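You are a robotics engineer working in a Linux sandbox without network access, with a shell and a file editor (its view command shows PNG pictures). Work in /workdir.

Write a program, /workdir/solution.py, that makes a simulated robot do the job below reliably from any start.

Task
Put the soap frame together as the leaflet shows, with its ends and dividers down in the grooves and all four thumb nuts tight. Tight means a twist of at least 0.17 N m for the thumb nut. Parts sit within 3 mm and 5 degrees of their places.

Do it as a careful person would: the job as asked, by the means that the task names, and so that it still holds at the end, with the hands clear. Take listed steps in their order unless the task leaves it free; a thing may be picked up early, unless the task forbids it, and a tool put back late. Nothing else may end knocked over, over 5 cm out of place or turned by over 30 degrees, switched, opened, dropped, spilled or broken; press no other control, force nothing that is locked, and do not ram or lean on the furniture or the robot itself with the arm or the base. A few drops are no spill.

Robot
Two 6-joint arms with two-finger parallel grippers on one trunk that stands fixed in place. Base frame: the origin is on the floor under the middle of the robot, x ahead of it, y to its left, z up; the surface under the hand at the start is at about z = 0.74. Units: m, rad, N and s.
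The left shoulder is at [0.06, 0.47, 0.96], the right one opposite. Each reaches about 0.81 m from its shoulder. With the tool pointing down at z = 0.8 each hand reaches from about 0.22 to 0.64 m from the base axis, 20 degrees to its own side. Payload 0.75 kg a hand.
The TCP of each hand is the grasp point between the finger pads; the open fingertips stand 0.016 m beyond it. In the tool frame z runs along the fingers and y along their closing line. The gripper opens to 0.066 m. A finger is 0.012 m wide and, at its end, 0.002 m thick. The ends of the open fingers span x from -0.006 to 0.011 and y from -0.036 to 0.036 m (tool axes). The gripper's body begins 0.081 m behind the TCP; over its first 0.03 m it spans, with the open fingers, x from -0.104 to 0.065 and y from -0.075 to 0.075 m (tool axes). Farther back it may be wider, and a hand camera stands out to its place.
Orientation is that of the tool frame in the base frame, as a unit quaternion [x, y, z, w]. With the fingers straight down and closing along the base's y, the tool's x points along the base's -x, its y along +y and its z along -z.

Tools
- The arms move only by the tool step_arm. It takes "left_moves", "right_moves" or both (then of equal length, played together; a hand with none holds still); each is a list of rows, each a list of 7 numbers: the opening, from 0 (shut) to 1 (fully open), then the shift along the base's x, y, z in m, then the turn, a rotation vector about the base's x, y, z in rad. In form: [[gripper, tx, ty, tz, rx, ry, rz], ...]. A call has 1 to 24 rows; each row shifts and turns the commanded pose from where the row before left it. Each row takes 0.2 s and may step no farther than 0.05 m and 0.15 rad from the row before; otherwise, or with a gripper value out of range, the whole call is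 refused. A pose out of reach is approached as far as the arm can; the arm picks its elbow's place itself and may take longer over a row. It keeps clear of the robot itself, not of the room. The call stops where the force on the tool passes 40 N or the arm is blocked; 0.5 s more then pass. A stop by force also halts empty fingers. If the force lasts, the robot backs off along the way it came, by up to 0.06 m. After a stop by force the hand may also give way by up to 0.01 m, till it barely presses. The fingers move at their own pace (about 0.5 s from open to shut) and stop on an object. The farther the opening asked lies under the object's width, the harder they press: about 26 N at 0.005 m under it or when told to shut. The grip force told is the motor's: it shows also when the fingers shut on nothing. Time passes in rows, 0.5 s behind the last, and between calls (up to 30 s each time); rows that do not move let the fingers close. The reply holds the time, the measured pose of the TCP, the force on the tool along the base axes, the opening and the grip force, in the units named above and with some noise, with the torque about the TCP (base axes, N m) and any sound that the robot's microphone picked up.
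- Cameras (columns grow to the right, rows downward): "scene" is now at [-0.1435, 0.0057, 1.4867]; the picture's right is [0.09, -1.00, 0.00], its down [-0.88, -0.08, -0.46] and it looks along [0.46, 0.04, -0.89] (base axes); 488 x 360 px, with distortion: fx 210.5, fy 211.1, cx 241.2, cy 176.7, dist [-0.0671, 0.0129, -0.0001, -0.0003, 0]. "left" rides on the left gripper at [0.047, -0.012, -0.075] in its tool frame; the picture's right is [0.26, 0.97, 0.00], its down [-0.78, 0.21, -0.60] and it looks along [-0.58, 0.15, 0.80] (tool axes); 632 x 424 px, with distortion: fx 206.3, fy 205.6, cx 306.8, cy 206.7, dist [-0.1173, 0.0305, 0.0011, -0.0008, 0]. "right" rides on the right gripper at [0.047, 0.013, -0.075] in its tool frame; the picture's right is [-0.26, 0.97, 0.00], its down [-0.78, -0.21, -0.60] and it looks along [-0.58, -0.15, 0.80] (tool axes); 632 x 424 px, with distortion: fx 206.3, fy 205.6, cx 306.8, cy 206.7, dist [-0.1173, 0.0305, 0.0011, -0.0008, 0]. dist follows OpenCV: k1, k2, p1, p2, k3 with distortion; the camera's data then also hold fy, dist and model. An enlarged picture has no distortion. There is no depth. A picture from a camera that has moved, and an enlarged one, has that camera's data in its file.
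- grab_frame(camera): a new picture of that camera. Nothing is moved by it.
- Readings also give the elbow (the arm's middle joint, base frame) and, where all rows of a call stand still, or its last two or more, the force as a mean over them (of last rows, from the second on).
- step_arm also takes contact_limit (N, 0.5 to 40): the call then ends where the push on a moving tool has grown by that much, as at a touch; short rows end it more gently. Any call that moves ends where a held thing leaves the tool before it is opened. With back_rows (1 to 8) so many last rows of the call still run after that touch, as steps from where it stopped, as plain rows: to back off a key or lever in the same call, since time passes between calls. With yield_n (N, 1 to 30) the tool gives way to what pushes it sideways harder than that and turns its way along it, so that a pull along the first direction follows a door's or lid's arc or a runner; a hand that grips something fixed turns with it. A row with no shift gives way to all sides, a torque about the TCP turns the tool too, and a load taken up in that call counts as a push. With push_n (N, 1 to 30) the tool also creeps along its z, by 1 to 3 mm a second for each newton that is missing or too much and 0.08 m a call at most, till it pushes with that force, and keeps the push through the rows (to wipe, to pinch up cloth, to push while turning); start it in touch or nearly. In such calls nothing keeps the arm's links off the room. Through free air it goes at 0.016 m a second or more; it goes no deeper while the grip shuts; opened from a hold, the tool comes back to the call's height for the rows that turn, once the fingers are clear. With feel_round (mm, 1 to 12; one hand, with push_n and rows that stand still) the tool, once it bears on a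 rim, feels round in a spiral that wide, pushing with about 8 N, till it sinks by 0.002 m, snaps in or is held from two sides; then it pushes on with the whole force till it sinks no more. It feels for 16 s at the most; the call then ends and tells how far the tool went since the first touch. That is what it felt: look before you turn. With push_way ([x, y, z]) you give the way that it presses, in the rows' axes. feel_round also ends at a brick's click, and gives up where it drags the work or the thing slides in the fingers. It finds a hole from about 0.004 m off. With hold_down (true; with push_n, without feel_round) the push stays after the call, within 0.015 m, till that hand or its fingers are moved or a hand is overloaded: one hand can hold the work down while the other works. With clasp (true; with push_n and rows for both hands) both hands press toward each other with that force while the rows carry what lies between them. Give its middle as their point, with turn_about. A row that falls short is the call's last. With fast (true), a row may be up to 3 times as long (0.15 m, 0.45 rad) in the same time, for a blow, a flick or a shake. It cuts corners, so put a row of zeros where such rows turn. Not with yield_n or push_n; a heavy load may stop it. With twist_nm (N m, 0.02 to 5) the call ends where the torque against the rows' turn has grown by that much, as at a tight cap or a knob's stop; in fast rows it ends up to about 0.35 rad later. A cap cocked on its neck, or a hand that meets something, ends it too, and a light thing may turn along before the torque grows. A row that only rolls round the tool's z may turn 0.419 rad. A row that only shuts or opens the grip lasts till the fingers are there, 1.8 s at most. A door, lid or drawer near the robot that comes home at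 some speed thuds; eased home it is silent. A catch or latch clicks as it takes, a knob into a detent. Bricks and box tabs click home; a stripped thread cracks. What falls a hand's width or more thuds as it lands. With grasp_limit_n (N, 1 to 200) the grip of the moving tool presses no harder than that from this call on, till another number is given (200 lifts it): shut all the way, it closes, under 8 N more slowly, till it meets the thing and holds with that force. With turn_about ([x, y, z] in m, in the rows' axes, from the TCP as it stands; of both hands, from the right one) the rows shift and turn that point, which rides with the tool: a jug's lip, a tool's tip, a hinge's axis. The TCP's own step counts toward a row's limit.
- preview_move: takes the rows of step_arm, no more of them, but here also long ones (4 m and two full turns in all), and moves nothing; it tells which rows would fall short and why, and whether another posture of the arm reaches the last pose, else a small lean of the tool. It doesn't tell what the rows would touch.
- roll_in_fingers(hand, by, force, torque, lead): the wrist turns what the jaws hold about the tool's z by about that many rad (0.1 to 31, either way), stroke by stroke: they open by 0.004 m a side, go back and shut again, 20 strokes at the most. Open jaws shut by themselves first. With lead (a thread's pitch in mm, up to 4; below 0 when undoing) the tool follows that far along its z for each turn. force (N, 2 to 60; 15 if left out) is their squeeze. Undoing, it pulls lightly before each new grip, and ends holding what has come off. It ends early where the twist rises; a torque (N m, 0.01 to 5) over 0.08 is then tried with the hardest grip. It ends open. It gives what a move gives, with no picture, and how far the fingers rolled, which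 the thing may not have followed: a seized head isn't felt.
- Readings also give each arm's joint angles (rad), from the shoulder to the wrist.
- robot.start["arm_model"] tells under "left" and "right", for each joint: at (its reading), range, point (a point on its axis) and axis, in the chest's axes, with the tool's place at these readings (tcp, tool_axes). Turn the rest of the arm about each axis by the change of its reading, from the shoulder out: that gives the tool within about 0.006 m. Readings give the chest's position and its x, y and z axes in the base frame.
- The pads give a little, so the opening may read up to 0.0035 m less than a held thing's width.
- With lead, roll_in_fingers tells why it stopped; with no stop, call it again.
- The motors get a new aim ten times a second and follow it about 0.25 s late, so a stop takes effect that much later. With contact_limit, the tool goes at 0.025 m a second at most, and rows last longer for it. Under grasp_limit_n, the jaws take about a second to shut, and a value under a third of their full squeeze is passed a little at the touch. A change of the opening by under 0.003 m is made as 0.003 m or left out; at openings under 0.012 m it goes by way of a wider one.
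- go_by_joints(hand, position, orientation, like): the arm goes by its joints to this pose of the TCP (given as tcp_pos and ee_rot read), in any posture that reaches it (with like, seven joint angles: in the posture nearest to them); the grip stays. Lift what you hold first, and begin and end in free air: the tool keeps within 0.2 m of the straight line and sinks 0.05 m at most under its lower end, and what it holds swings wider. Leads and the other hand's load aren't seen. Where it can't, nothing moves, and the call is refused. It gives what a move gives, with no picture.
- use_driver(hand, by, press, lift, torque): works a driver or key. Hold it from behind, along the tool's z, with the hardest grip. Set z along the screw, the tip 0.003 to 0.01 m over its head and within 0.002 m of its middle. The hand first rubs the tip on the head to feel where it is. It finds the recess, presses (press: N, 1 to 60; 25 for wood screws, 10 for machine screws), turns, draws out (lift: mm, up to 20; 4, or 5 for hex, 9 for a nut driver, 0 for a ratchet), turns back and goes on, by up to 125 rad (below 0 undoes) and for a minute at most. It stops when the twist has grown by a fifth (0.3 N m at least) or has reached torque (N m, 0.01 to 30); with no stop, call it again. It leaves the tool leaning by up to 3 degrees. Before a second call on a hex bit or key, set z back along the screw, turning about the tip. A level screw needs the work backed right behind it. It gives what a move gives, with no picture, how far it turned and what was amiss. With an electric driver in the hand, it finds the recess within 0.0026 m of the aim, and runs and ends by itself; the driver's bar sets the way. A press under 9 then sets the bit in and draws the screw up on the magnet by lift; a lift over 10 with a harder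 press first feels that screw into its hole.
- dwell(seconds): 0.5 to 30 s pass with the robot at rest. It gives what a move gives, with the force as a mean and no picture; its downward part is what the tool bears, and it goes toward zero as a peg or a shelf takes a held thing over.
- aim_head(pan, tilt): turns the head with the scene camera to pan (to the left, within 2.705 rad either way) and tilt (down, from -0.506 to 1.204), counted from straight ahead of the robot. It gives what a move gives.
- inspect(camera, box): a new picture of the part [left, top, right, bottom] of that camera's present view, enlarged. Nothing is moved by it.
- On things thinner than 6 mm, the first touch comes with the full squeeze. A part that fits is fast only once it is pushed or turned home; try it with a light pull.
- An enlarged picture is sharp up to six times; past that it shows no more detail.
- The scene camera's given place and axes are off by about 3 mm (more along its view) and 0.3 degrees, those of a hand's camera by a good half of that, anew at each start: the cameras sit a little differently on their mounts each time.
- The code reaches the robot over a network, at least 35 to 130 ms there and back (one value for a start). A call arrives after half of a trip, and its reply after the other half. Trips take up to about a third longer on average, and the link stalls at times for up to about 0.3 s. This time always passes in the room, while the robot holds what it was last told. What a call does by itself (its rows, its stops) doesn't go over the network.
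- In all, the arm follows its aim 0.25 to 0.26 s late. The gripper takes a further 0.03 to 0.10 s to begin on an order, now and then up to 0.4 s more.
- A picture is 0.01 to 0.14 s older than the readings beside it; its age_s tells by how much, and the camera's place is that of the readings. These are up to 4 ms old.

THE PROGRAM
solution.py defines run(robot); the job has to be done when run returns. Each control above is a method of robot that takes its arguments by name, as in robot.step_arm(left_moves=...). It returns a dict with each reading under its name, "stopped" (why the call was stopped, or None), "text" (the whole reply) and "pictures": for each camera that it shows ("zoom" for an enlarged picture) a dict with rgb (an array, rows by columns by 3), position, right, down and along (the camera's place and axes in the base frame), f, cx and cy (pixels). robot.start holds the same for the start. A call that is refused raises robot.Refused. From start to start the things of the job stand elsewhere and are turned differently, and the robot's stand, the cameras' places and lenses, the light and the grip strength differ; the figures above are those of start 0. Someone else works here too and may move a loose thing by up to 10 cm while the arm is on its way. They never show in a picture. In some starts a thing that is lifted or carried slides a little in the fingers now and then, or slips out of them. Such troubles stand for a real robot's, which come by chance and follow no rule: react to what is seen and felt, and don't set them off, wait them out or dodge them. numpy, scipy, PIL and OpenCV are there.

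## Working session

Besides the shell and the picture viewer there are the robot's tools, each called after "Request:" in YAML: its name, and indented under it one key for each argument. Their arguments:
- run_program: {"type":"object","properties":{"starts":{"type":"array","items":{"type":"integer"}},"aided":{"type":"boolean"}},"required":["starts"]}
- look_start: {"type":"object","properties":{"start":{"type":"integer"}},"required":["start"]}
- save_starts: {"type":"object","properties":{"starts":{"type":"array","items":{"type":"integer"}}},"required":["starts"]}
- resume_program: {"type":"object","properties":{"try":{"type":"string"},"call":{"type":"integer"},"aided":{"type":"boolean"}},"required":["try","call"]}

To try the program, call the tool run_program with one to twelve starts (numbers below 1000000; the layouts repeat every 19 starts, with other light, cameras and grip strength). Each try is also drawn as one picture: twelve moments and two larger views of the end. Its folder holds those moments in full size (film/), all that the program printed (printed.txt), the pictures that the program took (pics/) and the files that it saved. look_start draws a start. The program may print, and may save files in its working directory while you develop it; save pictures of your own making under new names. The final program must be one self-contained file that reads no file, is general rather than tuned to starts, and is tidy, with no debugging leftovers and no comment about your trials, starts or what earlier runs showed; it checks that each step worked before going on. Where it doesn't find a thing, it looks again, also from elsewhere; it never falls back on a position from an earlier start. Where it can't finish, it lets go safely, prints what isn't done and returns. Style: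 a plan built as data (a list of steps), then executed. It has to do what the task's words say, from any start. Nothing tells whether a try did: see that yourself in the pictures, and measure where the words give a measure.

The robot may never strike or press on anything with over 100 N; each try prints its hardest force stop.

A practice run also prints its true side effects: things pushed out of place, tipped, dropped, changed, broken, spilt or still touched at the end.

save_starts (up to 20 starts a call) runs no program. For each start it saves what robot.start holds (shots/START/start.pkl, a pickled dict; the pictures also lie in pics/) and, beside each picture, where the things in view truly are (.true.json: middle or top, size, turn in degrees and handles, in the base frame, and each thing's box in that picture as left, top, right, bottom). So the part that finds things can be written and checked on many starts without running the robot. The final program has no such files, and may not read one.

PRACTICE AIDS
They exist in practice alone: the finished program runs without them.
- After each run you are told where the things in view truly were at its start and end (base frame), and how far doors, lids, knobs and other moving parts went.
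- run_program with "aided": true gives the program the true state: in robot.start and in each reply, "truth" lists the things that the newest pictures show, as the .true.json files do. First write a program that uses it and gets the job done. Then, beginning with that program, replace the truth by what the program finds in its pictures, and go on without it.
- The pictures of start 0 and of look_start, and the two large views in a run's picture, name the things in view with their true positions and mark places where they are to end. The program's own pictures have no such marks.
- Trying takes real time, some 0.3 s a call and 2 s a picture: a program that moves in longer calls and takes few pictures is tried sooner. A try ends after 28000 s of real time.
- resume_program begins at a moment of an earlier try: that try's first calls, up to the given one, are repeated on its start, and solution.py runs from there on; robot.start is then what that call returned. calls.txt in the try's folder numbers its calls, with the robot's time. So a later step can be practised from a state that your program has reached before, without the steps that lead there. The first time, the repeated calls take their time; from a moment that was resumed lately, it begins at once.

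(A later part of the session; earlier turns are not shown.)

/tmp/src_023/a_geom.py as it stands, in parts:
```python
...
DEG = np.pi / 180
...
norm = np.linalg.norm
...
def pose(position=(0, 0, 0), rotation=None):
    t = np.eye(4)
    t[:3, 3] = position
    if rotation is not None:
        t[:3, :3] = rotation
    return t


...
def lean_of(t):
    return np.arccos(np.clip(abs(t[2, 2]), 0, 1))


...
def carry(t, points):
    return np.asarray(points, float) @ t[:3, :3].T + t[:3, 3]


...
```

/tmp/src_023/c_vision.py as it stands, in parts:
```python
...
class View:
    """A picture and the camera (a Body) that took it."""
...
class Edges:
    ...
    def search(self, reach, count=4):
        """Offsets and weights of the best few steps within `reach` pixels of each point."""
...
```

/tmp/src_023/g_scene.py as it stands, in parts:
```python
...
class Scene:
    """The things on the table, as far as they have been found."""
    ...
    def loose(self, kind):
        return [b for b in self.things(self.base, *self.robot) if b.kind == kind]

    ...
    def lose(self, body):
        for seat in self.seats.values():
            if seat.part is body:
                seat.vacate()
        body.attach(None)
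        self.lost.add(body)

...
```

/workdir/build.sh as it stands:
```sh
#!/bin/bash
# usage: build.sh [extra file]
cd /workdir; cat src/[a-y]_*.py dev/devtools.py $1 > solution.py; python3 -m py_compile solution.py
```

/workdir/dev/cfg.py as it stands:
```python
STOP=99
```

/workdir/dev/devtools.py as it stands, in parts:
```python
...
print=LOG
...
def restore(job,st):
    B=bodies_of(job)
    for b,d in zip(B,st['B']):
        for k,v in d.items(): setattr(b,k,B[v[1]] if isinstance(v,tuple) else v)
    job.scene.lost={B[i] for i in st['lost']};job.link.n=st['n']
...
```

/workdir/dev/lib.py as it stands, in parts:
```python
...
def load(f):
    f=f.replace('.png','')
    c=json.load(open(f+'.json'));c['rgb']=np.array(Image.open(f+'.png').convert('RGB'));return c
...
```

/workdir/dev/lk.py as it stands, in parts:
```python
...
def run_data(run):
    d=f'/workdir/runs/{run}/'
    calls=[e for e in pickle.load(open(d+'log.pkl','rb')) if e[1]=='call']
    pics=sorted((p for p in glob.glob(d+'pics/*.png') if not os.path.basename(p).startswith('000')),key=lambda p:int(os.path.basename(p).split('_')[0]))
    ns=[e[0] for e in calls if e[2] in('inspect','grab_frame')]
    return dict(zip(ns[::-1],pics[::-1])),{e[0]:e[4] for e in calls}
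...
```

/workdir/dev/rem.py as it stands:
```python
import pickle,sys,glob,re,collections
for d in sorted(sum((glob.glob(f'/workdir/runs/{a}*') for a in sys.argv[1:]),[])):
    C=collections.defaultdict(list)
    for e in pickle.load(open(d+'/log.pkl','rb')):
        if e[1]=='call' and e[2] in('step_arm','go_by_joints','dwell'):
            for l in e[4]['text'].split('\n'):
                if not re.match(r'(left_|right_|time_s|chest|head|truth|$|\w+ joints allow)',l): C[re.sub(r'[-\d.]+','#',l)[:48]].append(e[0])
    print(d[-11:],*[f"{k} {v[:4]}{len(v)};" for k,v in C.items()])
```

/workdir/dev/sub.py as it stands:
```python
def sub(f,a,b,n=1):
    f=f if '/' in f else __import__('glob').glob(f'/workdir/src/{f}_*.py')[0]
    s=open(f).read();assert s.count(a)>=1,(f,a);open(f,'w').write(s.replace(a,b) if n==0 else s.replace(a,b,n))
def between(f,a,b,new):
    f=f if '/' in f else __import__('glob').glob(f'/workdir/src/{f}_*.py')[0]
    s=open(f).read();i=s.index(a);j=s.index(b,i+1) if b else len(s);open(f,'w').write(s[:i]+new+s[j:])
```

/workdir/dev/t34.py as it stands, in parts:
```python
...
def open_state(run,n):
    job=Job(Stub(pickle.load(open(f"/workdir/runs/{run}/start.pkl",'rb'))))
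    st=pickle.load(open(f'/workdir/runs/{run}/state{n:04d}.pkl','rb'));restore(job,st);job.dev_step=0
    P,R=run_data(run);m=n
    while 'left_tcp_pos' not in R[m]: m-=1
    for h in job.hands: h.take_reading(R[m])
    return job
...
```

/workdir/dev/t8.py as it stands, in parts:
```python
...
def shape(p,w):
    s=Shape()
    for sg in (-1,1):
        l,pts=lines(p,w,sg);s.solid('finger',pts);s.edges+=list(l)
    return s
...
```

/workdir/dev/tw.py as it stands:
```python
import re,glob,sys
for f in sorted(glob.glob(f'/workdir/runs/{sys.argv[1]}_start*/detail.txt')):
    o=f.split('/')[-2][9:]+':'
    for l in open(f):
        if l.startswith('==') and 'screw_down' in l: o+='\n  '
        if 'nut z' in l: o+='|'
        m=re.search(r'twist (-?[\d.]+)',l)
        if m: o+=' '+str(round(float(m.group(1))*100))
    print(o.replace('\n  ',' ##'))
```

```bash
cd /workdir && cat dev/lk.py; cat dev/t44.py | head -30; grep -l "t47\|t90" runs/02[0-3]_start*/detail.txt | while read f; do echo $f $(sed -n 5p $f | grep -o "nu[^n]*t[1-9][0-9]*s[0-9.]*"); done
```

```text
# helper: restore a look snapshot with the present sources
exec(open('/workdir/dev/lib.py').read())
import builtins,os
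os.makedirs('/tmp/lk',exist_ok=True);os.chdir('/tmp/lk')
exec(open('/workdir/dev/devtools.py').read());print=builtins.print
class Stub:
    def __init__(s,start): s.start=start
    def grab_frame(s,camera): return {'pictures':{camera:load(s.wide)}}
JOBS={};SNAP=False
@functools.lru_cache(None)
def run_data(run):
    d=f'/workdir/runs/{run}/'
    calls=[e for e in pickle.load(open(d+'log.pkl','rb')) if e[1]=='call']
    pics=sorted((p for p in glob.glob(d+'pics/*.png') if not os.path.basename(p).startswith('000')),key=lambda p:int(os.path.basename(p).split('_')[0]))
    ns=[e[0] for e in calls if e[2] in('inspect','grab_frame')]
    return dict(zip(ns[::-1],pics[::-1])),{e[0]:e[4] for e in calls}
def open_look(f):
    st=pickle.load(open(f,'rb'))
    if 'run' not in st:
        st['run']=f.split('/')[-2];P,R=run_data(st['run'])
        st['truth']=R[st['wide']].get('truth');st['wide']=P[st['wide']];st['views']=[(P[n],c) for n,c in st['views']]
    if st['run'] not in JOBS: JOBS[st['run']]=Job(Stub(pickle.load(open(f"/workdir/runs/{st['run']}/start.pkl",'rb'))))
    job=JOBS[st['run']];restore(job,st);job.dev_step=0
    for h in job.hands: h.take_reading(st['reading'])
    B=bodies_of(job);job.link.robot.wide=st['wide']
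    return job,st,(B[st['hand']],[View(load(f),B[c]) for f,c in st['views']],st['doubt'],{B[i]:a for i,a in st['loose'].items()})
def versus(job,st,part):
    c=carry(part.pose,part.shape.middle);base=job.scene.base
    T=[t for t in st['truth'] if KIND.get(t['name'])==part.kind];b=[t for t in st['truth'] if 'base' in t['name']]
    t=min(T,key=lambda t:norm(t['centre']-c))
    d=c-t['centre']
    if b: d[:2]-=base.place[:2]-b[0]['centre'][:2]
    return np.r_[d@level((0,0,0),yaw_of(part.pose))[:3,:3]/MM,lean_of(part.pose)/DEG,t['tilt']]
import sys
A=sys.argv[1:];LIB=1
exec(open('/workdir/dev/t34.py').read())
run='023_start47';n=sorted(glob.glob(f'/workdir/runs/{run}/state*'))[1];job=open_state(run,int(n[-8:-4]));P,R=run_data(run)
V=[View(load(P[k]),job.head.camera) for k in sorted(P)[:6]];ims=[]
col=np.array([(255,0,255),(40,40,40),(200,200,200),(150,90,40),(0,200,200),(255,230,0)],'u1')
for nut in job.scene.loose('nut'):
    v=next(v for v in V if v.shows(v.project(nut.place),24));s=Sighting(v,job.scene.scenery());x,y=(v.project(nut.place)/2).astype(int)
    ims.append(np.vstack([cv2.resize(v.rgb[2*y-24:2*y+24,2*x-24:2*x+24].astype('u1'),(192,192),interpolation=0),cv2.resize(col[s.seen][y-12:y+12,x-12:x+12],(192,192),interpolation=0)]))
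Image.fromarray(np.hstack(ims)).save('/tmp/m.png')
runs/021_start5/detail.txt nu[ 285.3 -391.1 748.8]y-109t57s0.97
runs/022_start22/detail.txt nu[ 277.4 -208. 745.7]y-10t47s1.00
runs/022_start35/detail.txt
runs/023_start39/detail.txt nu[ 461.2 -327.8 752.4]y-3t90s0.97
runs/023_start42/detail.txt
runs/023_start47/detail.txt nu[578.3 23.4 761.4]y-37t90s0.94
runs/023_start48/detail.txt nu[ 513.7 -213.5 745. ]y-56t47s0.92
runs/023_start49/detail.txt
runs/023_start52/detail.txt
runs/023_start55/detail.txt
```

```bash
cd /workdir && cat > dev/t45.py <<'E'
import sys
A=sys.argv[1:];LIB=1
exec(open('/workdir/dev/t34.py').read())
_j=Scene.judge;REC=[]
def J(self,body,at,loose,s):
    v=_j(self,body,at,loose,s);REC.append(v);return v
Scene.judge=J
for run in sys.argv[1:]:
    n=sorted(glob.glob(f'/workdir/runs/{run}/state*'))[1];job=open_state(run,int(n[-8:-4]));P,R=run_data(run)
    V=[View(load(P[k]),job.head.camera) for k in sorted(P)[:6]]
    T=[t for t in pickle.load(open(f'/workdir/runs/{run}/start.pkl','rb'))['truth'] if 'nut' in t['name']]
    for nut in job.scene.loose('nut'):
        if lean_of(nut.pose)>0.2:
            at=carry(nut.pose,nut.shape.middle);t=min(T,key=lambda t:norm(t['centre']-at));REC.clear()
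            job.scene.lose(nut);job.scene.search(V)
            B={}
            for v in REC:
                if norm(carry(v.pose,nut.shape.middle)-at)<0.02:
                    k=int(round(np.arccos(np.clip(v.pose[2,2],-1,1))/DEG/15)*15);B[k]=max(B.get(k,(0,0)),(round(v.merit,2),round(v.share,2)))
            print(run,t['centre'],t['tilt'],{k:tuple(map(float,B[k])) for k in sorted(B)})
E
OMP_NUM_THREADS=1 python3 dev/t45.py 022_start22 023_start39 023_start47 023_start48 2>&1 | tail
```

```text
Traceback (most recent call last):
  File "/workdir/dev/t45.py", line 9, in <module>
    n=sorted(glob.glob(f'/workdir/runs/{run}/state*'))[1];job=open_state(run,int(n[-8:-4]));P,R=run_data(run)
                                                              ~~~~~~~~~~^^^^^^^^^^^^^^^^^^^
  File "<string>", line 4, in open_state
  File "<string>", line 54, in restore
AttributeError: property 'tight' of 'Seat' object has no setter
```

```bash
cd /workdir && python3 - <<'E'
exec(open('/workdir/dev/sub.py').read())
sub('/workdir/dev/devtools.py',"        for k,v in d.items(): setattr","        if 'tight' in d: d=dict(d);d['twists']=[1]*d.pop('tight')\n        for k,v in d.items(): setattr")
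E
OMP_NUM_THREADS=1 python3 dev/t45.py 022_start22 023_start39 023_start47 023_start48 2>&1 | tail
```

```text
022_start22 [0.282, -0.209, 0.751] 53 {0: (0.35, 0.85), 15: (0.28, 0.77), 45: (0.63, 0.97), 60: (0.43, 0.88), 90: (0.3, 0.75), 105: (0.34, 0.8), 120: (0.25, 0.7), 135: (0.3, 0.73), 180: (0.26, 0.71)}
023_start39 [0.458, -0.336, 0.752] 90 {0: (0.2, 0.76), 45: (0.38, 0.89), 60: (0.45, 0.93), 75: (0.15, 0.72), 90: (0.43, 0.91), 105: (0.26, 0.81), 180: (0.25, 0.76)}
023_start47 [0.575, 0.015, 0.757] 0 {0: (0.39, 0.78), 45: (0.51, 0.83), 60: (0.39, 0.76), 75: (0.42, 0.77), 90: (0.46, 0.82), 180: (0.45, 0.81)}
023_start48 [0.505, -0.221, 0.75] 16 {0: (0.71, 0.88), 45: (0.65, 0.85), 60: (0.52, 0.81), 90: (0.62, 0.86), 105: (0.57, 0.84), 120: (0.27, 0.65), 180: (0.44, 0.76)}
```

```bash
cd /workdir && ./build.sh dev/cfg.py && cp -r src /tmp/src_024 && df -h /workdir | tail -1 && du -sh runs
```

```text
/dev/vda        252G  6.1G   76G   8% /
4.6G	runs
```

Request:
run_program:
  starts: [47,57,59,63,64,69,70,72,73,75]
  aided: true

```text
start 47: the program ran to its end; ended at 1734 s after 1719 calls; force stops 0; side effects: none; picture: runs/024_start47/film.png
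truly, at the start (base frame, m): studded frame base middle [0.399, 0.066, 0.795], turned 171.0 degrees; grooved side middle [0.389, 0.348, 0.779], turned -13.0 degrees; grooved side middle [0.557, 0.444, 0.779], turned 11.0 degrees; end board middle [0.351, -0.074, 0.779], turned -90.0 degrees; end board middle [0.351, -0.12, 0.779], turned -90.0 degrees; divider middle [0.351, -0.166, 0.779], turned -90.0 degrees; divider middle [0.352, -0.212, 0.779], turned -90.0 degrees; divider middle [0.352, -0.258, 0.779], turned -90.0 degrees; thumb nut middle [0.434, -0.263, 0.757], turned -23.0 degrees; thumb nut middle [0.575, 0.015, 0.757], turned -152.0 degrees; thumb nut middle [0.558, -0.155, 0.757], turned 172.0 degrees; thumb nut middle [0.542, -0.068, 0.757], turned -59.0 degrees; soap frame work board middle [0.429, 0.111, 0.751], turned -90.0 degrees
truly, at the end (base frame, m): studded frame base middle [0.379, 0.177, 0.795], turned -169.0 degrees; grooved side middle [0.371, 0.221, 0.799], turned -169.0 degrees; grooved side middle [0.388, 0.133, 0.799], turned 11.0 degrees; end board middle [0.288, 0.159, 0.799], turned 11.0 degrees; end board middle [0.473, 0.194, 0.799], turned -169.0 degrees; divider middle [0.425, 0.186, 0.799], turned 11.0 degrees; divider middle [0.334, 0.168, 0.799], turned 11.0 degrees; divider middle [0.38, 0.176, 0.799], turned 11.0 degrees; thumb nut middle [0.272, 0.111, 0.837], turned 130.0 degrees; thumb nut middle [0.502, 0.156, 0.837], turned -149.0 degrees; thumb nut middle [0.485, 0.242, 0.837], turned -19.0 degrees; thumb nut middle [0.256, 0.198, 0.837], turned -101.0 degrees
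[]
real 2959 cpu 154

start 57: the program ran to its end; ended at 1361 s after 1238 calls; force stops 0; side effects: none; picture: runs/024_start57/film.png
truly, at the start (base frame, m): studded frame base middle [0.429, 0.133, 0.795], turned 165.0 degrees; grooved side middle [0.367, 0.494, 0.779], turned 115.0 degrees; grooved side middle [0.512, 0.455, 0.779], turned -90.0 degrees; end board middle [0.343, -0.011, 0.779], turned -90.0 degrees; end board middle [0.343, -0.057, 0.779], turned -90.0 degrees; divider middle [0.343, -0.103, 0.779], turned -90.0 degrees; divider middle [0.343, -0.149, 0.779], turned -90.0 degrees; divider middle [0.343, -0.195, 0.779], turned -90.0 degrees; thumb nut middle [0.532, -0.2, 0.757], turned -163.0 degrees; thumb nut middle [0.57, -0.094, 0.757], turned 151.0 degrees; thumb nut middle [0.419, -0.24, 0.757], turned -116.0 degrees; thumb nut middle [0.268, -0.073, 0.757], turned -89.0 degrees; soap frame work board middle [0.422, 0.174, 0.751], turned -90.0 degrees
truly, at the end (base frame, m): studded frame base middle [0.399, 0.201, 0.795], turned 165.0 degrees; grooved side middle [0.411, 0.244, 0.799], turned 165.0 degrees; grooved side middle [0.386, 0.158, 0.799], turned -15.0 degrees; end board middle [0.308, 0.225, 0.799], turned 165.0 degrees; end board middle [0.489, 0.177, 0.799], turned -15.0 degrees; divider middle [0.443, 0.19, 0.799], turned -16.0 degrees; divider middle [0.399, 0.202, 0.799], turned -16.0 degrees; divider middle [0.354, 0.213, 0.799], turned -16.0 degrees; thumb nut middle [0.298, 0.274, 0.837], turned -146.0 degrees; thumb nut middle [0.5, 0.127, 0.837], turned 37.0 degrees; thumb nut middle [0.523, 0.212, 0.837], turned 179.0 degrees; thumb nut middle [0.274, 0.189, 0.837], turned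 79.0 degrees
[]
real 2197 cpu 155

start 59: the program ran to its end; ended at 1309 s after 1203 calls; force stops 0; side effects: none; picture: runs/024_start59/film.png
truly, at the start (base frame, m): studded frame base middle [0.436, 0.147, 0.795], turned -88.0 degrees; grooved side middle [0.293, 0.363, 0.779], turned -102.0 degrees; grooved side middle [0.506, 0.462, 0.779], turned -110.0 degrees; end board middle [0.362, -0.04, 0.779], turned -88.0 degrees; end board middle [0.364, -0.086, 0.779], turned -88.0 degrees; divider middle [0.365, -0.132, 0.779], turned -88.0 degrees; divider middle [0.367, -0.178, 0.779], turned -88.0 degrees; divider middle [0.368, -0.224, 0.779], turned -88.0 degrees; thumb nut middle [0.587, -0.08, 0.757], turned -166.0 degrees; thumb nut middle [0.585, 0.102, 0.757], turned -98.0 degrees; thumb nut middle [0.35, -0.297, 0.748], turned 33.0 degrees; thumb nut middle [0.493, -0.198, 0.757], turned -103.0 degrees; soap frame work board middle [0.436, 0.147, 0.751], turned -88.0 degrees
truly, at the end (base frame, m): studded frame base middle [0.4, 0.183, 0.795], turned -102.0 degrees; grooved side middle [0.444, 0.173, 0.799], turned 78.0 degrees; grooved side middle [0.357, 0.192, 0.799], turned -102.0 degrees; end board middle [0.421, 0.275, 0.799], turned 77.0 degrees; end board middle [0.382, 0.091, 0.799], turned -102.0 degrees; divider middle [0.391, 0.138, 0.799], turned -102.0 degrees; divider middle [0.401, 0.183, 0.799], turned 78.0 degrees; divider middle [0.411, 0.227, 0.799], turned 77.0 degrees; thumb nut middle [0.334, 0.077, 0.837], turned -116.0 degrees; thumb nut middle [0.381, 0.306, 0.837], turned 9.0 degrees; thumb nut middle [0.467, 0.288, 0.837], turned -93.0 degrees; thumb nut middle [0.42, 0.059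, 0.837], turned 28.0 degrees
[]
real 2057 cpu 140

start 63: the program ran to its end; ended at 1625 s after 1598 calls; force stops 0; side effects: none; picture: runs/024_start63/film.png
truly, at the start (base frame, m): studded frame base middle [0.487, 0.215, 0.795], turned 92.0 degrees; grooved side middle [0.342, 0.476, 0.779], turned 108.0 degrees; grooved side middle [0.561, 0.478, 0.779], turned -151.0 degrees; end board middle [0.361, -0.022, 0.779], turned -90.0 degrees; end board middle [0.361, -0.068, 0.779], turned -90.0 degrees; divider middle [0.361, -0.114, 0.779], turned -90.0 degrees; divider middle [0.361, -0.16, 0.779], turned -90.0 degrees; divider middle [0.361, -0.206, 0.779], turned -90.0 degrees; thumb nut middle [0.28, -0.107, 0.757], turned -137.0 degrees; thumb nut middle [0.338, 0.108, 0.757], turned -10.0 degrees; thumb nut middle [0.556, 0.016, 0.757], turned -144.0 degrees; thumb nut middle [0.386, -0.292, 0.748], turned 102.0 degrees; soap frame work board middle [0.442, 0.162, 0.751], turned -90.0 degrees
truly, at the end (base frame, m): studded frame base middle [0.441, 0.322, 0.795], turned 83.0 degrees; grooved side middle [0.486, 0.316, 0.799], turned 83.0 degrees; grooved side middle [0.397, 0.327, 0.799], turned -98.0 degrees; end board middle [0.455, 0.415, 0.799], turned 83.0 degrees; end board middle [0.43, 0.229, 0.799], turned -97.0 degrees; divider middle [0.443, 0.321, 0.799], turned -97.0 degrees; divider middle [0.437, 0.276, 0.799], turned 83.0 degrees; divider middle [0.448, 0.367, 0.799], turned 83.0 degrees; thumb nut middle [0.47, 0.2, 0.837], turned -129.0 degrees; thumb nut middle [0.413, 0.443, 0.837], turned -127.0 degrees; thumb nut middle [0.383, 0.211, 0.837], turned -20.0 degrees; thumb nut middle [0.5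, 0.432, 0.837], turned -39.0 degrees
[]
real 2763 cpu 163

start 64: the program ran to its end; ended at 1310 s after 1223 calls; force stops 0; side effects: none; picture: runs/024_start64/film.png
truly, at the start (base frame, m): studded frame base middle [0.392, 0.185, 0.795], turned -89.0 degrees; grooved side middle [0.27, 0.432, 0.779], turned -89.0 degrees; grooved side middle [0.448, 0.495, 0.779], turned 66.0 degrees; end board middle [0.317, -0.002, 0.779], turned -89.0 degrees; end board middle [0.318, -0.048, 0.779], turned -89.0 degrees; divider middle [0.319, -0.094, 0.779], turned -89.0 degrees; divider middle [0.32, -0.14, 0.779], turned -89.0 degrees; divider middle [0.321, -0.186, 0.779], turned -89.0 degrees; thumb nut middle [0.5, 0.33, 0.757], turned 147.0 degrees; thumb nut middle [0.491, 0.184, 0.757], turned -161.0 degrees; thumb nut middle [0.52, -0.01, 0.757], turned -84.0 degrees; thumb nut middle [0.513, -0.056, 0.757], turned -115.0 degrees; soap frame work board middle [0.392, 0.185, 0.751], turned -89.0 degrees; soap frame leaflet middle [0.726, 0.102, 0.873], turned -90.0 degrees
truly, at the end (base frame, m): studded frame base middle [0.375, 0.189, 0.795], turned -92.0 degrees; grooved side middle [0.42, 0.188, 0.799], turned 88.0 degrees; grooved side middle [0.331, 0.191, 0.799], turned -92.0 degrees; end board middle [0.379, 0.284, 0.799], turned -92.0 degrees; end board middle [0.373, 0.095, 0.799], turned 88.0 degrees; divider middle [0.375, 0.144, 0.799], turned -92.0 degrees; divider middle [0.376, 0.19, 0.799], turned 88.0 degrees; divider middle [0.377, 0.236, 0.799], turned 88.0 degrees; thumb nut middle [0.335, 0.307, 0.837], turned -162.0 degrees; thumb nut middle [0.423, 0.304, 0.837], turned -80.0 degrees; thumb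 nut middle [0.328, 0.073, 0.837], turned -63.0 degrees; thumb nut middle [0.416, 0.07, 0.837], turned -133.0 degrees
[]
real 2165 cpu 144

start 69: the program ran to its end; ended at 1393 s after 1412 calls; force stops 0; side effects: none; picture: runs/024_start69/film.png
truly, at the start (base frame, m): studded frame base middle [0.412, 0.237, 0.795], turned 81.0 degrees; grooved side middle [0.413, 0.566, 0.779], turned -80.0 degrees; grooved side middle [0.599, 0.564, 0.779], turned 134.0 degrees; end board middle [0.373, 0.055, 0.779], turned -90.0 degrees; end board middle [0.373, 0.009, 0.779], turned -90.0 degrees; divider middle [0.373, -0.037, 0.779], turned -90.0 degrees; divider middle [0.373, -0.083, 0.779], turned -90.0 degrees; divider middle [0.373, -0.129, 0.779], turned -90.0 degrees; thumb nut middle [0.605, 0.159, 0.757], turned -88.0 degrees; thumb nut middle [0.326, -0.19, 0.75], turned 175.0 degrees; thumb nut middle [0.564, 0.109, 0.757], turned -165.0 degrees; thumb nut middle [0.596, -0.074, 0.757], turned 81.0 degrees; soap frame work board middle [0.453, 0.24, 0.751], turned -90.0 degrees
truly, at the end (base frame, m): studded frame base middle [0.403, 0.238, 0.795], turned 79.0 degrees; grooved side middle [0.36, 0.247, 0.799], turned -101.0 degrees; grooved side middle [0.448, 0.23, 0.799], turned 79.0 degrees; end board middle [0.423, 0.331, 0.799], turned -101.0 degrees; end board middle [0.387, 0.147, 0.799], turned 79.0 degrees; divider middle [0.412, 0.284, 0.799], turned 79.0 degrees; divider middle [0.404, 0.239, 0.799], turned -101.0 degrees; divider middle [0.395, 0.194, 0.799], turned -100.0 degrees; thumb nut middle [0.383, 0.361, 0.837], turned 18.0 degrees; thumb nut middle [0.469, 0.344, 0.837], turned -13.0 degrees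; thumb nut middle [0.424, 0.115, 0.837], turned 117.0 degrees; thumb nut middle [0.337, 0.132, 0.837], turned 113.0 degrees
[]
real 2436 cpu 128

start 70: the program ran to its end; ended at 1430 s after 1296 calls; force stops 0; side effects: none; picture: runs/024_start70/film.png
truly, at the start (base frame, m): studded frame base middle [0.414, 0.119, 0.795], turned 15.0 degrees; grooved side middle [0.393, 0.282, 0.779], turned 7.0 degrees; grooved side middle [0.513, 0.45, 0.779], turned 171.0 degrees; end board middle [0.348, -0.072, 0.779], turned -91.0 degrees; end board middle [0.347, -0.118, 0.779], turned -91.0 degrees; divider middle [0.347, -0.164, 0.779], turned -91.0 degrees; divider middle [0.346, -0.21, 0.779], turned -91.0 degrees; divider middle [0.346, -0.256, 0.779], turned -91.0 degrees; thumb nut middle [0.403, -0.305, 0.757], turned 110.0 degrees; thumb nut middle [0.581, -0.106, 0.757], turned 141.0 degrees; thumb nut middle [0.528, -0.027, 0.757], turned 59.0 degrees; thumb nut middle [0.343, -0.302, 0.757], turned 131.0 degrees; soap frame work board middle [0.43, 0.112, 0.751], turned -91.0 degrees; soap frame leaflet middle [0.767, 0.125, 0.873], turned -90.0 degrees
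truly, at the end (base frame, m): studded frame base middle [0.389, 0.182, 0.795], turned 14.0 degrees; grooved side middle [0.379, 0.225, 0.799], turned -166.0 degrees; grooved side middle [0.4, 0.139, 0.799], turned 14.0 degrees; end board middle [0.299, 0.159, 0.799], turned 14.0 degrees; end board middle [0.482, 0.205, 0.799], turned -166.0 degrees; divider middle [0.435, 0.193, 0.799], turned 14.0 degrees; divider middle [0.39, 0.182, 0.799], turned 14.0 degrees; divider middle [0.346, 0.17, 0.799], turned 14.0 degrees; thumb nut middle [0.286, 0.111, 0.837], turned -54.0 degrees; thumb nut middle [0.513, 0.168, 0.837], turned -112.0 degrees; thumb nut middle [0.492, 0.253, 0.837], turned 101.0 degrees; thumb nut middle [0.265, 0.196, 0.837], turned 31.0 degrees
[]
real 2351 cpu 136

start 72: the program ran to its end; ended at 1673 s after 1636 calls; force stops 0; side effects: none; picture: runs/024_start72/film.png
truly, at the start (base frame, m): studded frame base middle [0.525, 0.108, 0.795], turned 88.0 degrees; grooved side middle [0.4, 0.397, 0.779], turned 103.0 degrees; grooved side middle [0.586, 0.412, 0.779], turned 11.0 degrees; end board middle [0.348, -0.097, 0.779], turned -90.0 degrees; end board middle [0.348, -0.143, 0.779], turned -90.0 degrees; divider middle [0.347, -0.189, 0.779], turned -90.0 degrees; divider middle [0.347, -0.235, 0.779], turned -90.0 degrees; divider middle [0.347, -0.281, 0.779], turned -90.0 degrees; thumb nut middle [0.324, 0.138, 0.757], turned -66.0 degrees; thumb nut middle [0.397, -0.043, 0.757], turned 13.0 degrees; thumb nut middle [0.529, -0.12, 0.757], turned -60.0 degrees; thumb nut middle [0.267, -0.28, 0.757], turned 109.0 degrees; soap frame work board middle [0.429, 0.088, 0.751], turned -90.0 degrees
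truly, at the end (base frame, m): studded frame base middle [0.518, 0.19, 0.795], turned 73.0 degrees; grooved side middle [0.561, 0.176, 0.799], turned 73.0 degrees; grooved side middle [0.476, 0.203, 0.799], turned -107.0 degrees; end board middle [0.546, 0.279, 0.799], turned -108.0 degrees; end board middle [0.49, 0.1, 0.799], turned 72.0 degrees; divider middle [0.518, 0.189, 0.799], turned 72.0 degrees; divider middle [0.533, 0.232, 0.799], turned 72.0 degrees; divider middle [0.505, 0.145, 0.799], turned 72.0 degrees; thumb nut middle [0.595, 0.288, 0.837], turned -135.0 degrees; thumb nut middle [0.511, 0.315, 0.837], turned -101.0 degrees; thumb nut middle [0.525, 0.065, 0.837], turned -7.0 degrees; thumb nut middle [0.441, 0.091, 0.837], turned 14.0 degrees
[]
real 2851 cpu 162

start 73: the program ran to its end; ended at 1622 s after 1563 calls; force stops 0; side effects: none; picture: runs/024_start73/film.png
truly, at the start (base frame, m): studded frame base middle [0.493, 0.173, 0.795], turned -114.0 degrees; grooved side middle [0.328, 0.433, 0.779], turned -89.0 degrees; grooved side middle [0.455, 0.499, 0.779], turned 78.0 degrees; end board middle [0.367, -0.002, 0.779], turned -89.0 degrees; end board middle [0.367, -0.048, 0.779], turned -89.0 degrees; divider middle [0.367, -0.094, 0.779], turned -89.0 degrees; divider middle [0.368, -0.14, 0.779], turned -89.0 degrees; divider middle [0.368, -0.186, 0.779], turned -89.0 degrees; thumb nut middle [0.529, -0.048, 0.757], turned 6.0 degrees; thumb nut middle [0.469, -0.13, 0.757], turned 96.0 degrees; thumb nut middle [0.298, -0.061, 0.757], turned 4.0 degrees; thumb nut middle [0.548, -0.148, 0.757], turned 136.0 degrees; soap frame work board middle [0.445, 0.184, 0.751], turned -89.0 degrees
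truly, at the end (base frame, m): studded frame base middle [0.451, 0.19, 0.795], turned -115.0 degrees; grooved side middle [0.411, 0.21, 0.799], turned -115.0 degrees; grooved side middle [0.492, 0.171, 0.799], turned 65.0 degrees; end board middle [0.413, 0.105, 0.799], turned 64.0 degrees; end board middle [0.491, 0.276, 0.799], turned 64.0 degrees; divider middle [0.433, 0.149, 0.799], turned -116.0 degrees; divider middle [0.472, 0.232, 0.799], turned -116.0 degrees; divider middle [0.453, 0.19, 0.799], turned 64.0 degrees; thumb nut middle [0.541, 0.277, 0.837], turned 90.0 degrees; thumb nut middle [0.462, 0.315, 0.837], turned 81.0 degrees; thumb nut middle [0.441, 0.066, 0.837], turned -130.0 degrees; thumb nut middle [0.361, 0.104, 0.837], turned 101.0 degrees
[]
real 2728 cpu 147

start 75: the program ran to its end; ended at 1486 s after 1423 calls; force stops 0; side effects: none; picture: runs/024_start75/film.png
truly, at the start (base frame, m): studded frame base middle [0.415, 0.066, 0.795], turned -172.0 degrees; grooved side middle [0.351, 0.342, 0.779], turned -90.0 degrees; grooved side middle [0.486, 0.317, 0.779], turned -55.0 degrees; end board middle [0.356, -0.122, 0.779], turned -90.0 degrees; end board middle [0.356, -0.168, 0.779], turned -90.0 degrees; divider middle [0.357, -0.214, 0.779], turned -90.0 degrees; divider middle [0.357, -0.26, 0.779], turned -90.0 degrees; divider middle [0.357, -0.306, 0.779], turned -90.0 degrees; thumb nut middle [0.581, -0.135, 0.757], turned 124.0 degrees; thumb nut middle [0.557, -0.307, 0.757], turned 102.0 degrees; thumb nut middle [0.434, -0.258, 0.757], turned -131.0 degrees; thumb nut middle [0.569, -0.247, 0.757], turned -98.0 degrees; soap frame work board middle [0.435, 0.064, 0.751], turned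 -90.0 degrees; soap frame leaflet middle [0.766, -0.034, 0.873], turned -93.0 degrees
truly, at the end (base frame, m): studded frame base middle [0.39, 0.146, 0.795], turned -144.0 degrees; grooved side middle [0.416, 0.11, 0.799], turned 36.0 degrees; grooved side middle [0.364, 0.182, 0.799], turned -144.0 degrees; end board middle [0.315, 0.09, 0.799], turned -144.0 degrees; end board middle [0.466, 0.202, 0.799], turned 36.0 degrees; divider middle [0.352, 0.12, 0.799], turned 36.0 degrees; divider middle [0.426, 0.175, 0.799], turned 36.0 degrees; divider middle [0.391, 0.145, 0.799], turned 36.0 degrees; thumb nut middle [0.27, 0.113, 0.837], turned 109.0 degrees; thumb nut middle [0.458, 0.251, 0.837], turned 76.0 degrees; thumb nut middle [0.322, 0.042, 0.837], turned 73.0 degrees; thumb nut middle [0.51, 0.18, 0.837], turned -91.0 degrees
[]
real 2417 cpu 155
```

```bash
cd /workdir; export OMP_NUM_THREADS=1; grep -E "^[0-9]+ (place|screw_down|find_kit|bring_within|stand_clear|survey).*:" runs/024_start*/detail.txt | cut -c1-170 | sed 's/runs.024_start//;s/.detail.txt//'; python3 dev/tw.py 024 | cut -c1-420; python3 dev/ang.py 024 | cut -c1-520; python3 dev/rem.py 024 | cut -c1-250
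```

```text
47:1364 place fourth nut: no nut is found that an arm can bring to its seat
59:176 place second end: the right fingers do not get round the end
63:371 place third divider: the divider has slipped in the right fingers
63:1119 place fourth nut: the nut is not seen where it was thought to be
63:1161 place fourth nut: an arm was stopped: stopped in row 4 (left hand): the held thing left the tool; the commanded pose is now the measured 
64:586 place second nut: an arm was stopped: stopped in row 1 (left hand): the held thing left the tool; the commanded pose is now the measured o
72:392 place second divider: the divider has slipped in the left fingers
72:592 place first nut: the nut does not enter its seat
73:183 place second end: the end has slipped in the left fingers
73:193 place second end: an arm was stopped: stopped in row 8 (left hand): the held thing left the tool; the commanded pose is now the measured o
47: ##|||||||| 8 9 4 7 7 8 -3 6 6 7 -4 7 5|| 5 17 21 22 18 17 17 13 7 15 26 27 24| 8 8 6 20 22 21 26 12 15 21 19 -1 4 ##||||||||| 12 17 22 29 23 17 2 6 14 15 14 -8 -1| 2 -1 21 32 ##||||||||| 4 24 27 29 23 13 15 12 31 19 -5 3 2| -7 4 12 26 27 6 13 16 9 12 -1 0 -1 ##||||||||| 5 17 18 16 14 15 -1 8 6 8 21 19 14| 3 6 18 24 26 24 8 11 17 18 5 -3 3| 3 4 10 20 24 23 20 7 9 12 19 6 -4
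57: ##||||||||| 17 20 38 ##||||||||| 18 13 13 20 29 30 32 ##||||||||| 29 30 44 ##||||||||| 27 34
59: ##|||||||| 8 16 23 39 ##|||||||| 11 16 27 34 ##|||||||| 31 26 30 26 23 20 28 34 ##|||||||| 23 25 25 17 25 34
63: ##||||||||| 1 11 18 31 34 ##||||||||| 14 3 12 24 28 28 27 31 24 9 14 15 18| 23 18 15 7 10 21 33 ##|||||||| 6 10 15 22 23 35 ##|||||||| 9 9 12 13 12 3 13 16 3 10 11 10 9| 7 11 10 12 11 7 15 0 14 12 11 7 8| 8 12 13 12 12 10 11 9 11 0 12 12 12| 4 3 6 10 13 11 3 11 11 11 5 13 10| 11 11 14 13 12 16 21 9 26 15 22 9 -4| 31 35
64: ##|||||||| 12 24 12 11 22 26 30 34 ##||||||||| 10 11 17 31 41 ##|||||||| 17 24 24 29 29 32 33 ##||||||||| 18 18 11 12 18 23 28 30 37
69: ##||||||||| 18 22 23 27 20 28 18 23 30 5 -4 5 10| 10 13 24 30 26 22 15 10 18 25 18 15 15 ##||||||||| 15 24 25 21 13 12 15 23 29 31 29 22 5| 17 22 31 25 21 21 17 13 11 20 32 30 23 ##||||||||| 7 8 19 31 35 ##||||||||| 32 25 26 13 14 14 15 18 31 26 21 18 14| 22 29 31 29 23 9 13 9 20 32 24 25 14
70: ##|||||||| 3 3 19 13 28 28 33 ##||||||||| 0 9 16 20 32 ##||||||||| 26 26 16 10 15 0 15 19 30 40 ##||||||||| 19 24 29 23 20 17 11 7 14 24 30 27 23| 7 19 24 29 15 21 19 13 8 14 25 26 25
72: ##||||||||| 8 3 8 19 26 29 25 17 6 12 15 14 4| 16 20 7 6 14 28 26 22 16 12 8 4 15 ##||||||||| 6 2 15 24 31 33 ##||||||||| 11 8 4 6 13 24 19 21 32 ##||||||||| 9 11 18 26 22 16 9 10 6 15 22 29 23| 2 3 16 23 28 26 23 9 16 16 19 10 1
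73: ##||||||||| 1 19 29 30 17 22 20 17 21 22 26 17 2| 18 -3 14 18 19 21 22 9 10 16 21 17 -1| 16 10 8 17 21 23 28 13 7 16 18 11 -2 ##||||||| 11 -4 -3 12 12 11 8 9 9 -5 11 9 -4||| 4 23 28 38 ##||||||||| 20 17 9 23 26 31 37 ##||||||||| 21 27 14 20 12 12 26 26 30 25 24 10 19| 22 24 26 13 11 7 15 20 23 25 22 8 11
75: ##|||||||| 8 8 6 9 8 7 7 -1 11 7 -1 11 9|| 27 36 ##||||||||| 11 20 31 35 ##||||||||| 12 14 20 25 32 37 ##|||||||| 16 10 12 8 9 -2 14 24 39
47: | -85:8 -81:9 -77:4 -73:7 -69:7 -65:8 -60:-3 -57:6 -53:6 -49:7 -44:-4 -41:7 -37:5 | 22:5 23:21 24:22 25:18 26:27 | 26:8 27:20 28:26 END28 ## | 7:12 8:22 9:29 10:23 | 10:2 11:32 END11 ## | 11:4 12:27 13:31 | 13:-7 14:27 END14 ## | 23:5 24:18 26:16 27:19 | 27:3 28:24 29:18 | 29:3 30:24 31:19 END31 ##
57: | 12:17 END12 ## | 22:18 23:20 25:29 27:30 30:32 END30 ## | 10:29 13:30 15:44 END15 ## | 9:27 11:34 END11 ##
59: | 2:8 5:16 9:23 11:39 END11 ## | -1:11 3:16 6:27 10:34 END10 ## | 7:31 10:26 11:30 12:26 14:34 END14 ## | 1:23 4:25 5:25 6:17 8:34 END8 ##
63: | 8:1 9:31 11:34 END11 ## | 4:14 5:24 8:28 9:28 11:27 12:24 | 12:23 13:18 END13 ## | -1:6 1:10 4:15 6:22 9:23 10:35 END11 ## | 126:9 130:9 134:12 138:13 142:12 146:3 150:13 154:16 158:3 162:10 166:11 171:10 175:9 | 178:7 -97:0 -94:12 -90:12 -86:12 | -81:4 -77:3 -73:6 -69:10 -64:13 -60:11 -56:3 -52:11 -48:11 -43:11 -39:5 -35:13 -31:10 | -27:11 -23:11 -19:14 -15:13 -11:12 -7:16 -4:21 0:9 4:26 6:15 | 9:31 12:35 END12 ##
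64: | 1:12 2:24 4:22 7:26 9:30 11:34 END11 ## | 8:10 9:31 12:41 END12 ## | 5:17 6:24 9:24 10:29 11:29 12:32 END12 ## | 3:18 4:11 7:23 9:28 11:30 END11 ##
69: | 4:18 6:22 9:23 10:20 | 10:10 11:30 12:22 END12 ## | 1:15 5:24 6:25 7:23 9:29 11:31 12:5 | 12:17 13:31 14:32 END14 ## | 5:7 6:19 8:31 10:35 END10 ## | 8:32 10:25 11:14 12:26 13:21 | 13:22 14:29 15:20 16:25 END16 ##
70: | -2:3 0:19 4:13 6:28 8:28 10:33 END11 ## | 4:0 6:20 8:32 END8 ## | 10:26 11:10 12:40 END12 ## | 6:19 9:24 11:29 12:17 13:27 | 13:7 14:24 15:21 16:26 END16 ##
72: | 21:8 22:19 24:26 26:29 27:25 28:4 | 28:16 29:28 END29 ## | 2:6 3:24 6:31 8:33 END8 ## | 1:11 2:13 4:24 7:19 9:21 END9 ## | 8:9 9:26 10:22 11:23 | 11:2 12:23 13:23 END13 ##
73: | 23:1 24:29 26:30 27:22 28:21 | 29:18 30:22 | 30:16 31:21 32:13 END32 ## | -28:11 -23:-4 -20:-3 -16:12 -12:12 -8:11 -4:8 0:9 4:9 8:-5 12:11 16:9 20:-4 | 8:4 9:28 10:38 END10 ## | 2:20 3:23 5:26 7:31 9:37 END9 ## | 10:21 11:14 13:30 14:19 | 14:22 15:26 16:25 END16 ##
75: | 133:8 136:8 140:6 144:9 148:8 152:7 156:7 160:-1 163:11 167:7 171:-1 175:11 179:9 | 6:27 9:36 END9 ## | 34:11 37:31 39:35 END39 ## | 6:12 8:25 11:32 14:37 END14 ## | -5:16 -1:10 2:12 4:14 7:24 8:39 END8 ##
[(-2, np.float64(0.08)), (0, np.float64(0.12)), (2, np.float64(0.16)), (4, np.float64(0.18)), (6, np.float64(0.22)), (8, np.float64(0.25)), (10, np.float64(0.26)), (12, np.float64(0.24)), (14, np.float64(0.25)), (16, np.float64(0.24))]
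024_start47
024_start57
024_start59 right hand out of reach, approached as far as th [169, 171, 173, 174]7;
024_start63 stopped in row # (left hand): the held thing lef [1161]1;
024_start64 stopped in row # (left hand): the held thing lef [586]1;
024_start69
024_start70
024_start72
024_start73 heard: thud [193]1; stopped in row # (left hand): the held thing lef [193]1; right hand out of reach, approached as far as th [247]1;
024_start75
```

```bash
cd /workdir && export OMP_NUM_THREADS=1; python3 - <<'E'
import pickle,glob,numpy as np
for d in sorted(glob.glob('runs/02[34]_start*')):
    L=[e for e in pickle.load(open(d+'/log.pkl','rb')) if e[1]=='call' and 'left_finger_force' in e[4]]
    print(d[-2:],[round(float(np.median([e[4][h+'_finger_force'] for e in L if 0.018<e[4][h+'_width']<0.027 and e[4][h+'_finger_force']>8] or [0])),1) for h in('left','right')],end='; ')
print()
for r,ns in(('024_start59',range(160,180)),('024_start73',[247])):
  for e in pickle.load(open(f'runs/{r}/log.pkl','rb')):
    if e[1]=='call' and e[0] in ns and 'out of reach' in e[4]['text']:
        print(e[0],[l[56:300] for l in e[4]['text'].split('\n') if 'out of' in l], e[4]['right_joint angles'])
E
cat dev/d.sh; dev/d.sh 024_start59 150 215 | cut -c1-200; python3 dev/rem.py 024_start59; grep -n "screw_down" runs/024_start57/detail.txt
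```

```text
39 [33.0, 33.0]; 41 [31.0, 30.9]; 42 [33.0, 33.0]; 43 [33.0, 33.0]; 46 [33.0, 33.0]; 47 [21.0, 21.0]; 48 [33.0, 32.9]; 49 [28.0, 28.0]; 52 [23.0, 23.0]; 55 [32.0, 31.9]; 47 [20.9, 21.0]; 57 [33.0, 33.0]; 59 [33.0, 33.0]; 63 [28.0, 28.2]; 64 [24.0, 23.9]; 69 [21.9, 21.9]; 70 [26.0, 26.0]; 72 [21.0, 21.1]; 73 [21.0, 21.0]; 75 [31.0, 31.0]; 
169 ["n: row 24 (row 24: the arm would meet the robot's body; short by 0.005 m and 0.017 rad)"] [1.478, 0.476, 0.0, 2.056, -1.326, 1.025, 2.423]
171 ["n: row 1 (row 1: the arm would meet the robot's body; short by 0.011 m and 0.017 rad)"] [1.478, 0.476, 0.0, 2.056, -1.326, 1.025, 2.423]
173 ["n: row 1 (row 1: the arm would meet the robot's body; short by 0.047 m and 0.07 rad)"] [1.478, 0.476, 0.0, 2.056, -1.326, 1.025, 2.423]
174 ["n: row 1 (row 1: the arm would meet the robot's body; short by 0.048 m and 0.07 rad)"] [1.478, 0.476, 0.0, 2.056, -1.326, 1.025, 2.423]
175 ["n: row 1 (row 1: the arm would meet the robot's body; short by 0.048 m and 0.07 rad)"] [1.478, 0.476, 0.0, 2.056, -1.326, 1.025, 2.423]
176 ["n: row 1 (row 1: the arm would meet the robot's body; short by 0.008 m and 0.0 rad)"] [1.478, 0.476, 0.0, 2.056, -1.326, 1.025, 2.423]
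247 ["n: row 24 (row 24: the arm would meet the robot's body; short by 0.016 m and 0.035 rad)"] [1.443, 0.517, 0.0, 2.046, -1.396, 1.084, 2.449]
#!/bin/bash
# d.sh run from to
cat /workdir/runs/$1/detail.txt | grep -v '^bo\[' | cut -c1-200 | tr -s ' ' | sed 's/\[ /[/g' | awk -v a=$2 -v b=$3 '$1+0>=a && $1+0<=b'
153 settled in 3 [0.8 -0.4 63.8 0.2 -0.2 0.1] sunk [-2.3 0.4 54.5 0.5 1.1 0.1]
156 look l derr [0.4 0.1 -0. 0.1 0.1 -0.1] sh 0.97
156 seen [-1.9 0.6 54.5 0.5 1.2 -0. ]
157 down [0.5 0.5 38.2 0. 0.1 -0.1]
158 down [0.3 0.5 22. 0.1 -0. 0. ]
159 down [0.6 -0.1 6. 0.1 -0. 0. ]
160 down [0.6 -0. -0.1 0.1 -0. -0.1]
167 look l derr [-0.3 0.1 -0. 0. 0.1 0. ] sh 0.96 end:0.87
167 left at [0.6 0. 0. 0. -0. -0.1]
167 t0 pick right 14 (-28,-60)
170 look r derr [10.5 8.9 6.9 0.9 -3.6 3.9] sh 0.94 end:0.92
172 look r derr [-0.1 0.1 0. 0. 0. 0. ] sh 0.94 end:0.95
176 closed in [-71.8 4.1 49. 3.3 0.7 3. ]
176 place second end: the right fingers do not get round the end
186 survey lost [] leaflet [775. 168.8] -99
186 t0 pick right 14 (-28,-60)
188 look r derr [0.2 -0.7 -0.4 -0.4 0. -0.1] sh 0.93 end:0.97
190 look r derr [0.6 1.3 -0.4 0.4 -0. 0.1] sh 0.94 end:1.00
191 closed in [-3.6 0.7 -0.7 0.4 0.1 0.3]
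196 t223 hand_over right 7 (0,12)
201 look r derr [-12.1 -1.4 -10.8 0.8 4.8 -1.2] sh 0.95
205 look l derr [0.2 5.1 -0.3 -2. 0.8 -1.6] sh 0.96 hand:0.99 pads:[-0.7 -0.1 -0.1 -0. -0.5 -0.3]0.99
209 look l derr [-0.4 0.5 -0.5 -0.1 -0. 0.2] sh 0.95 hand:0.97 pads:[-0.7 -0.1 -0.2 -0.1 -0.6 -0.3]0.97
210 closed in [-0.1 0.6 0.2 0.1 -0.3 0.1]
215 t243 insert left 1 (-0,12)
024_start59 right hand out of reach, approached as far as th [169, 171, 173, 174]7;
174:== 10 screw_down first nut call 427 real 798 cpu 89
217:== 12 screw_down second nut call 632 real 1176 cpu 107
264:== 14 screw_down third nut call 851 real 1554 cpu 127
310:== 16 screw_down fourth nut call 1080 real 1921 cpu 145
```

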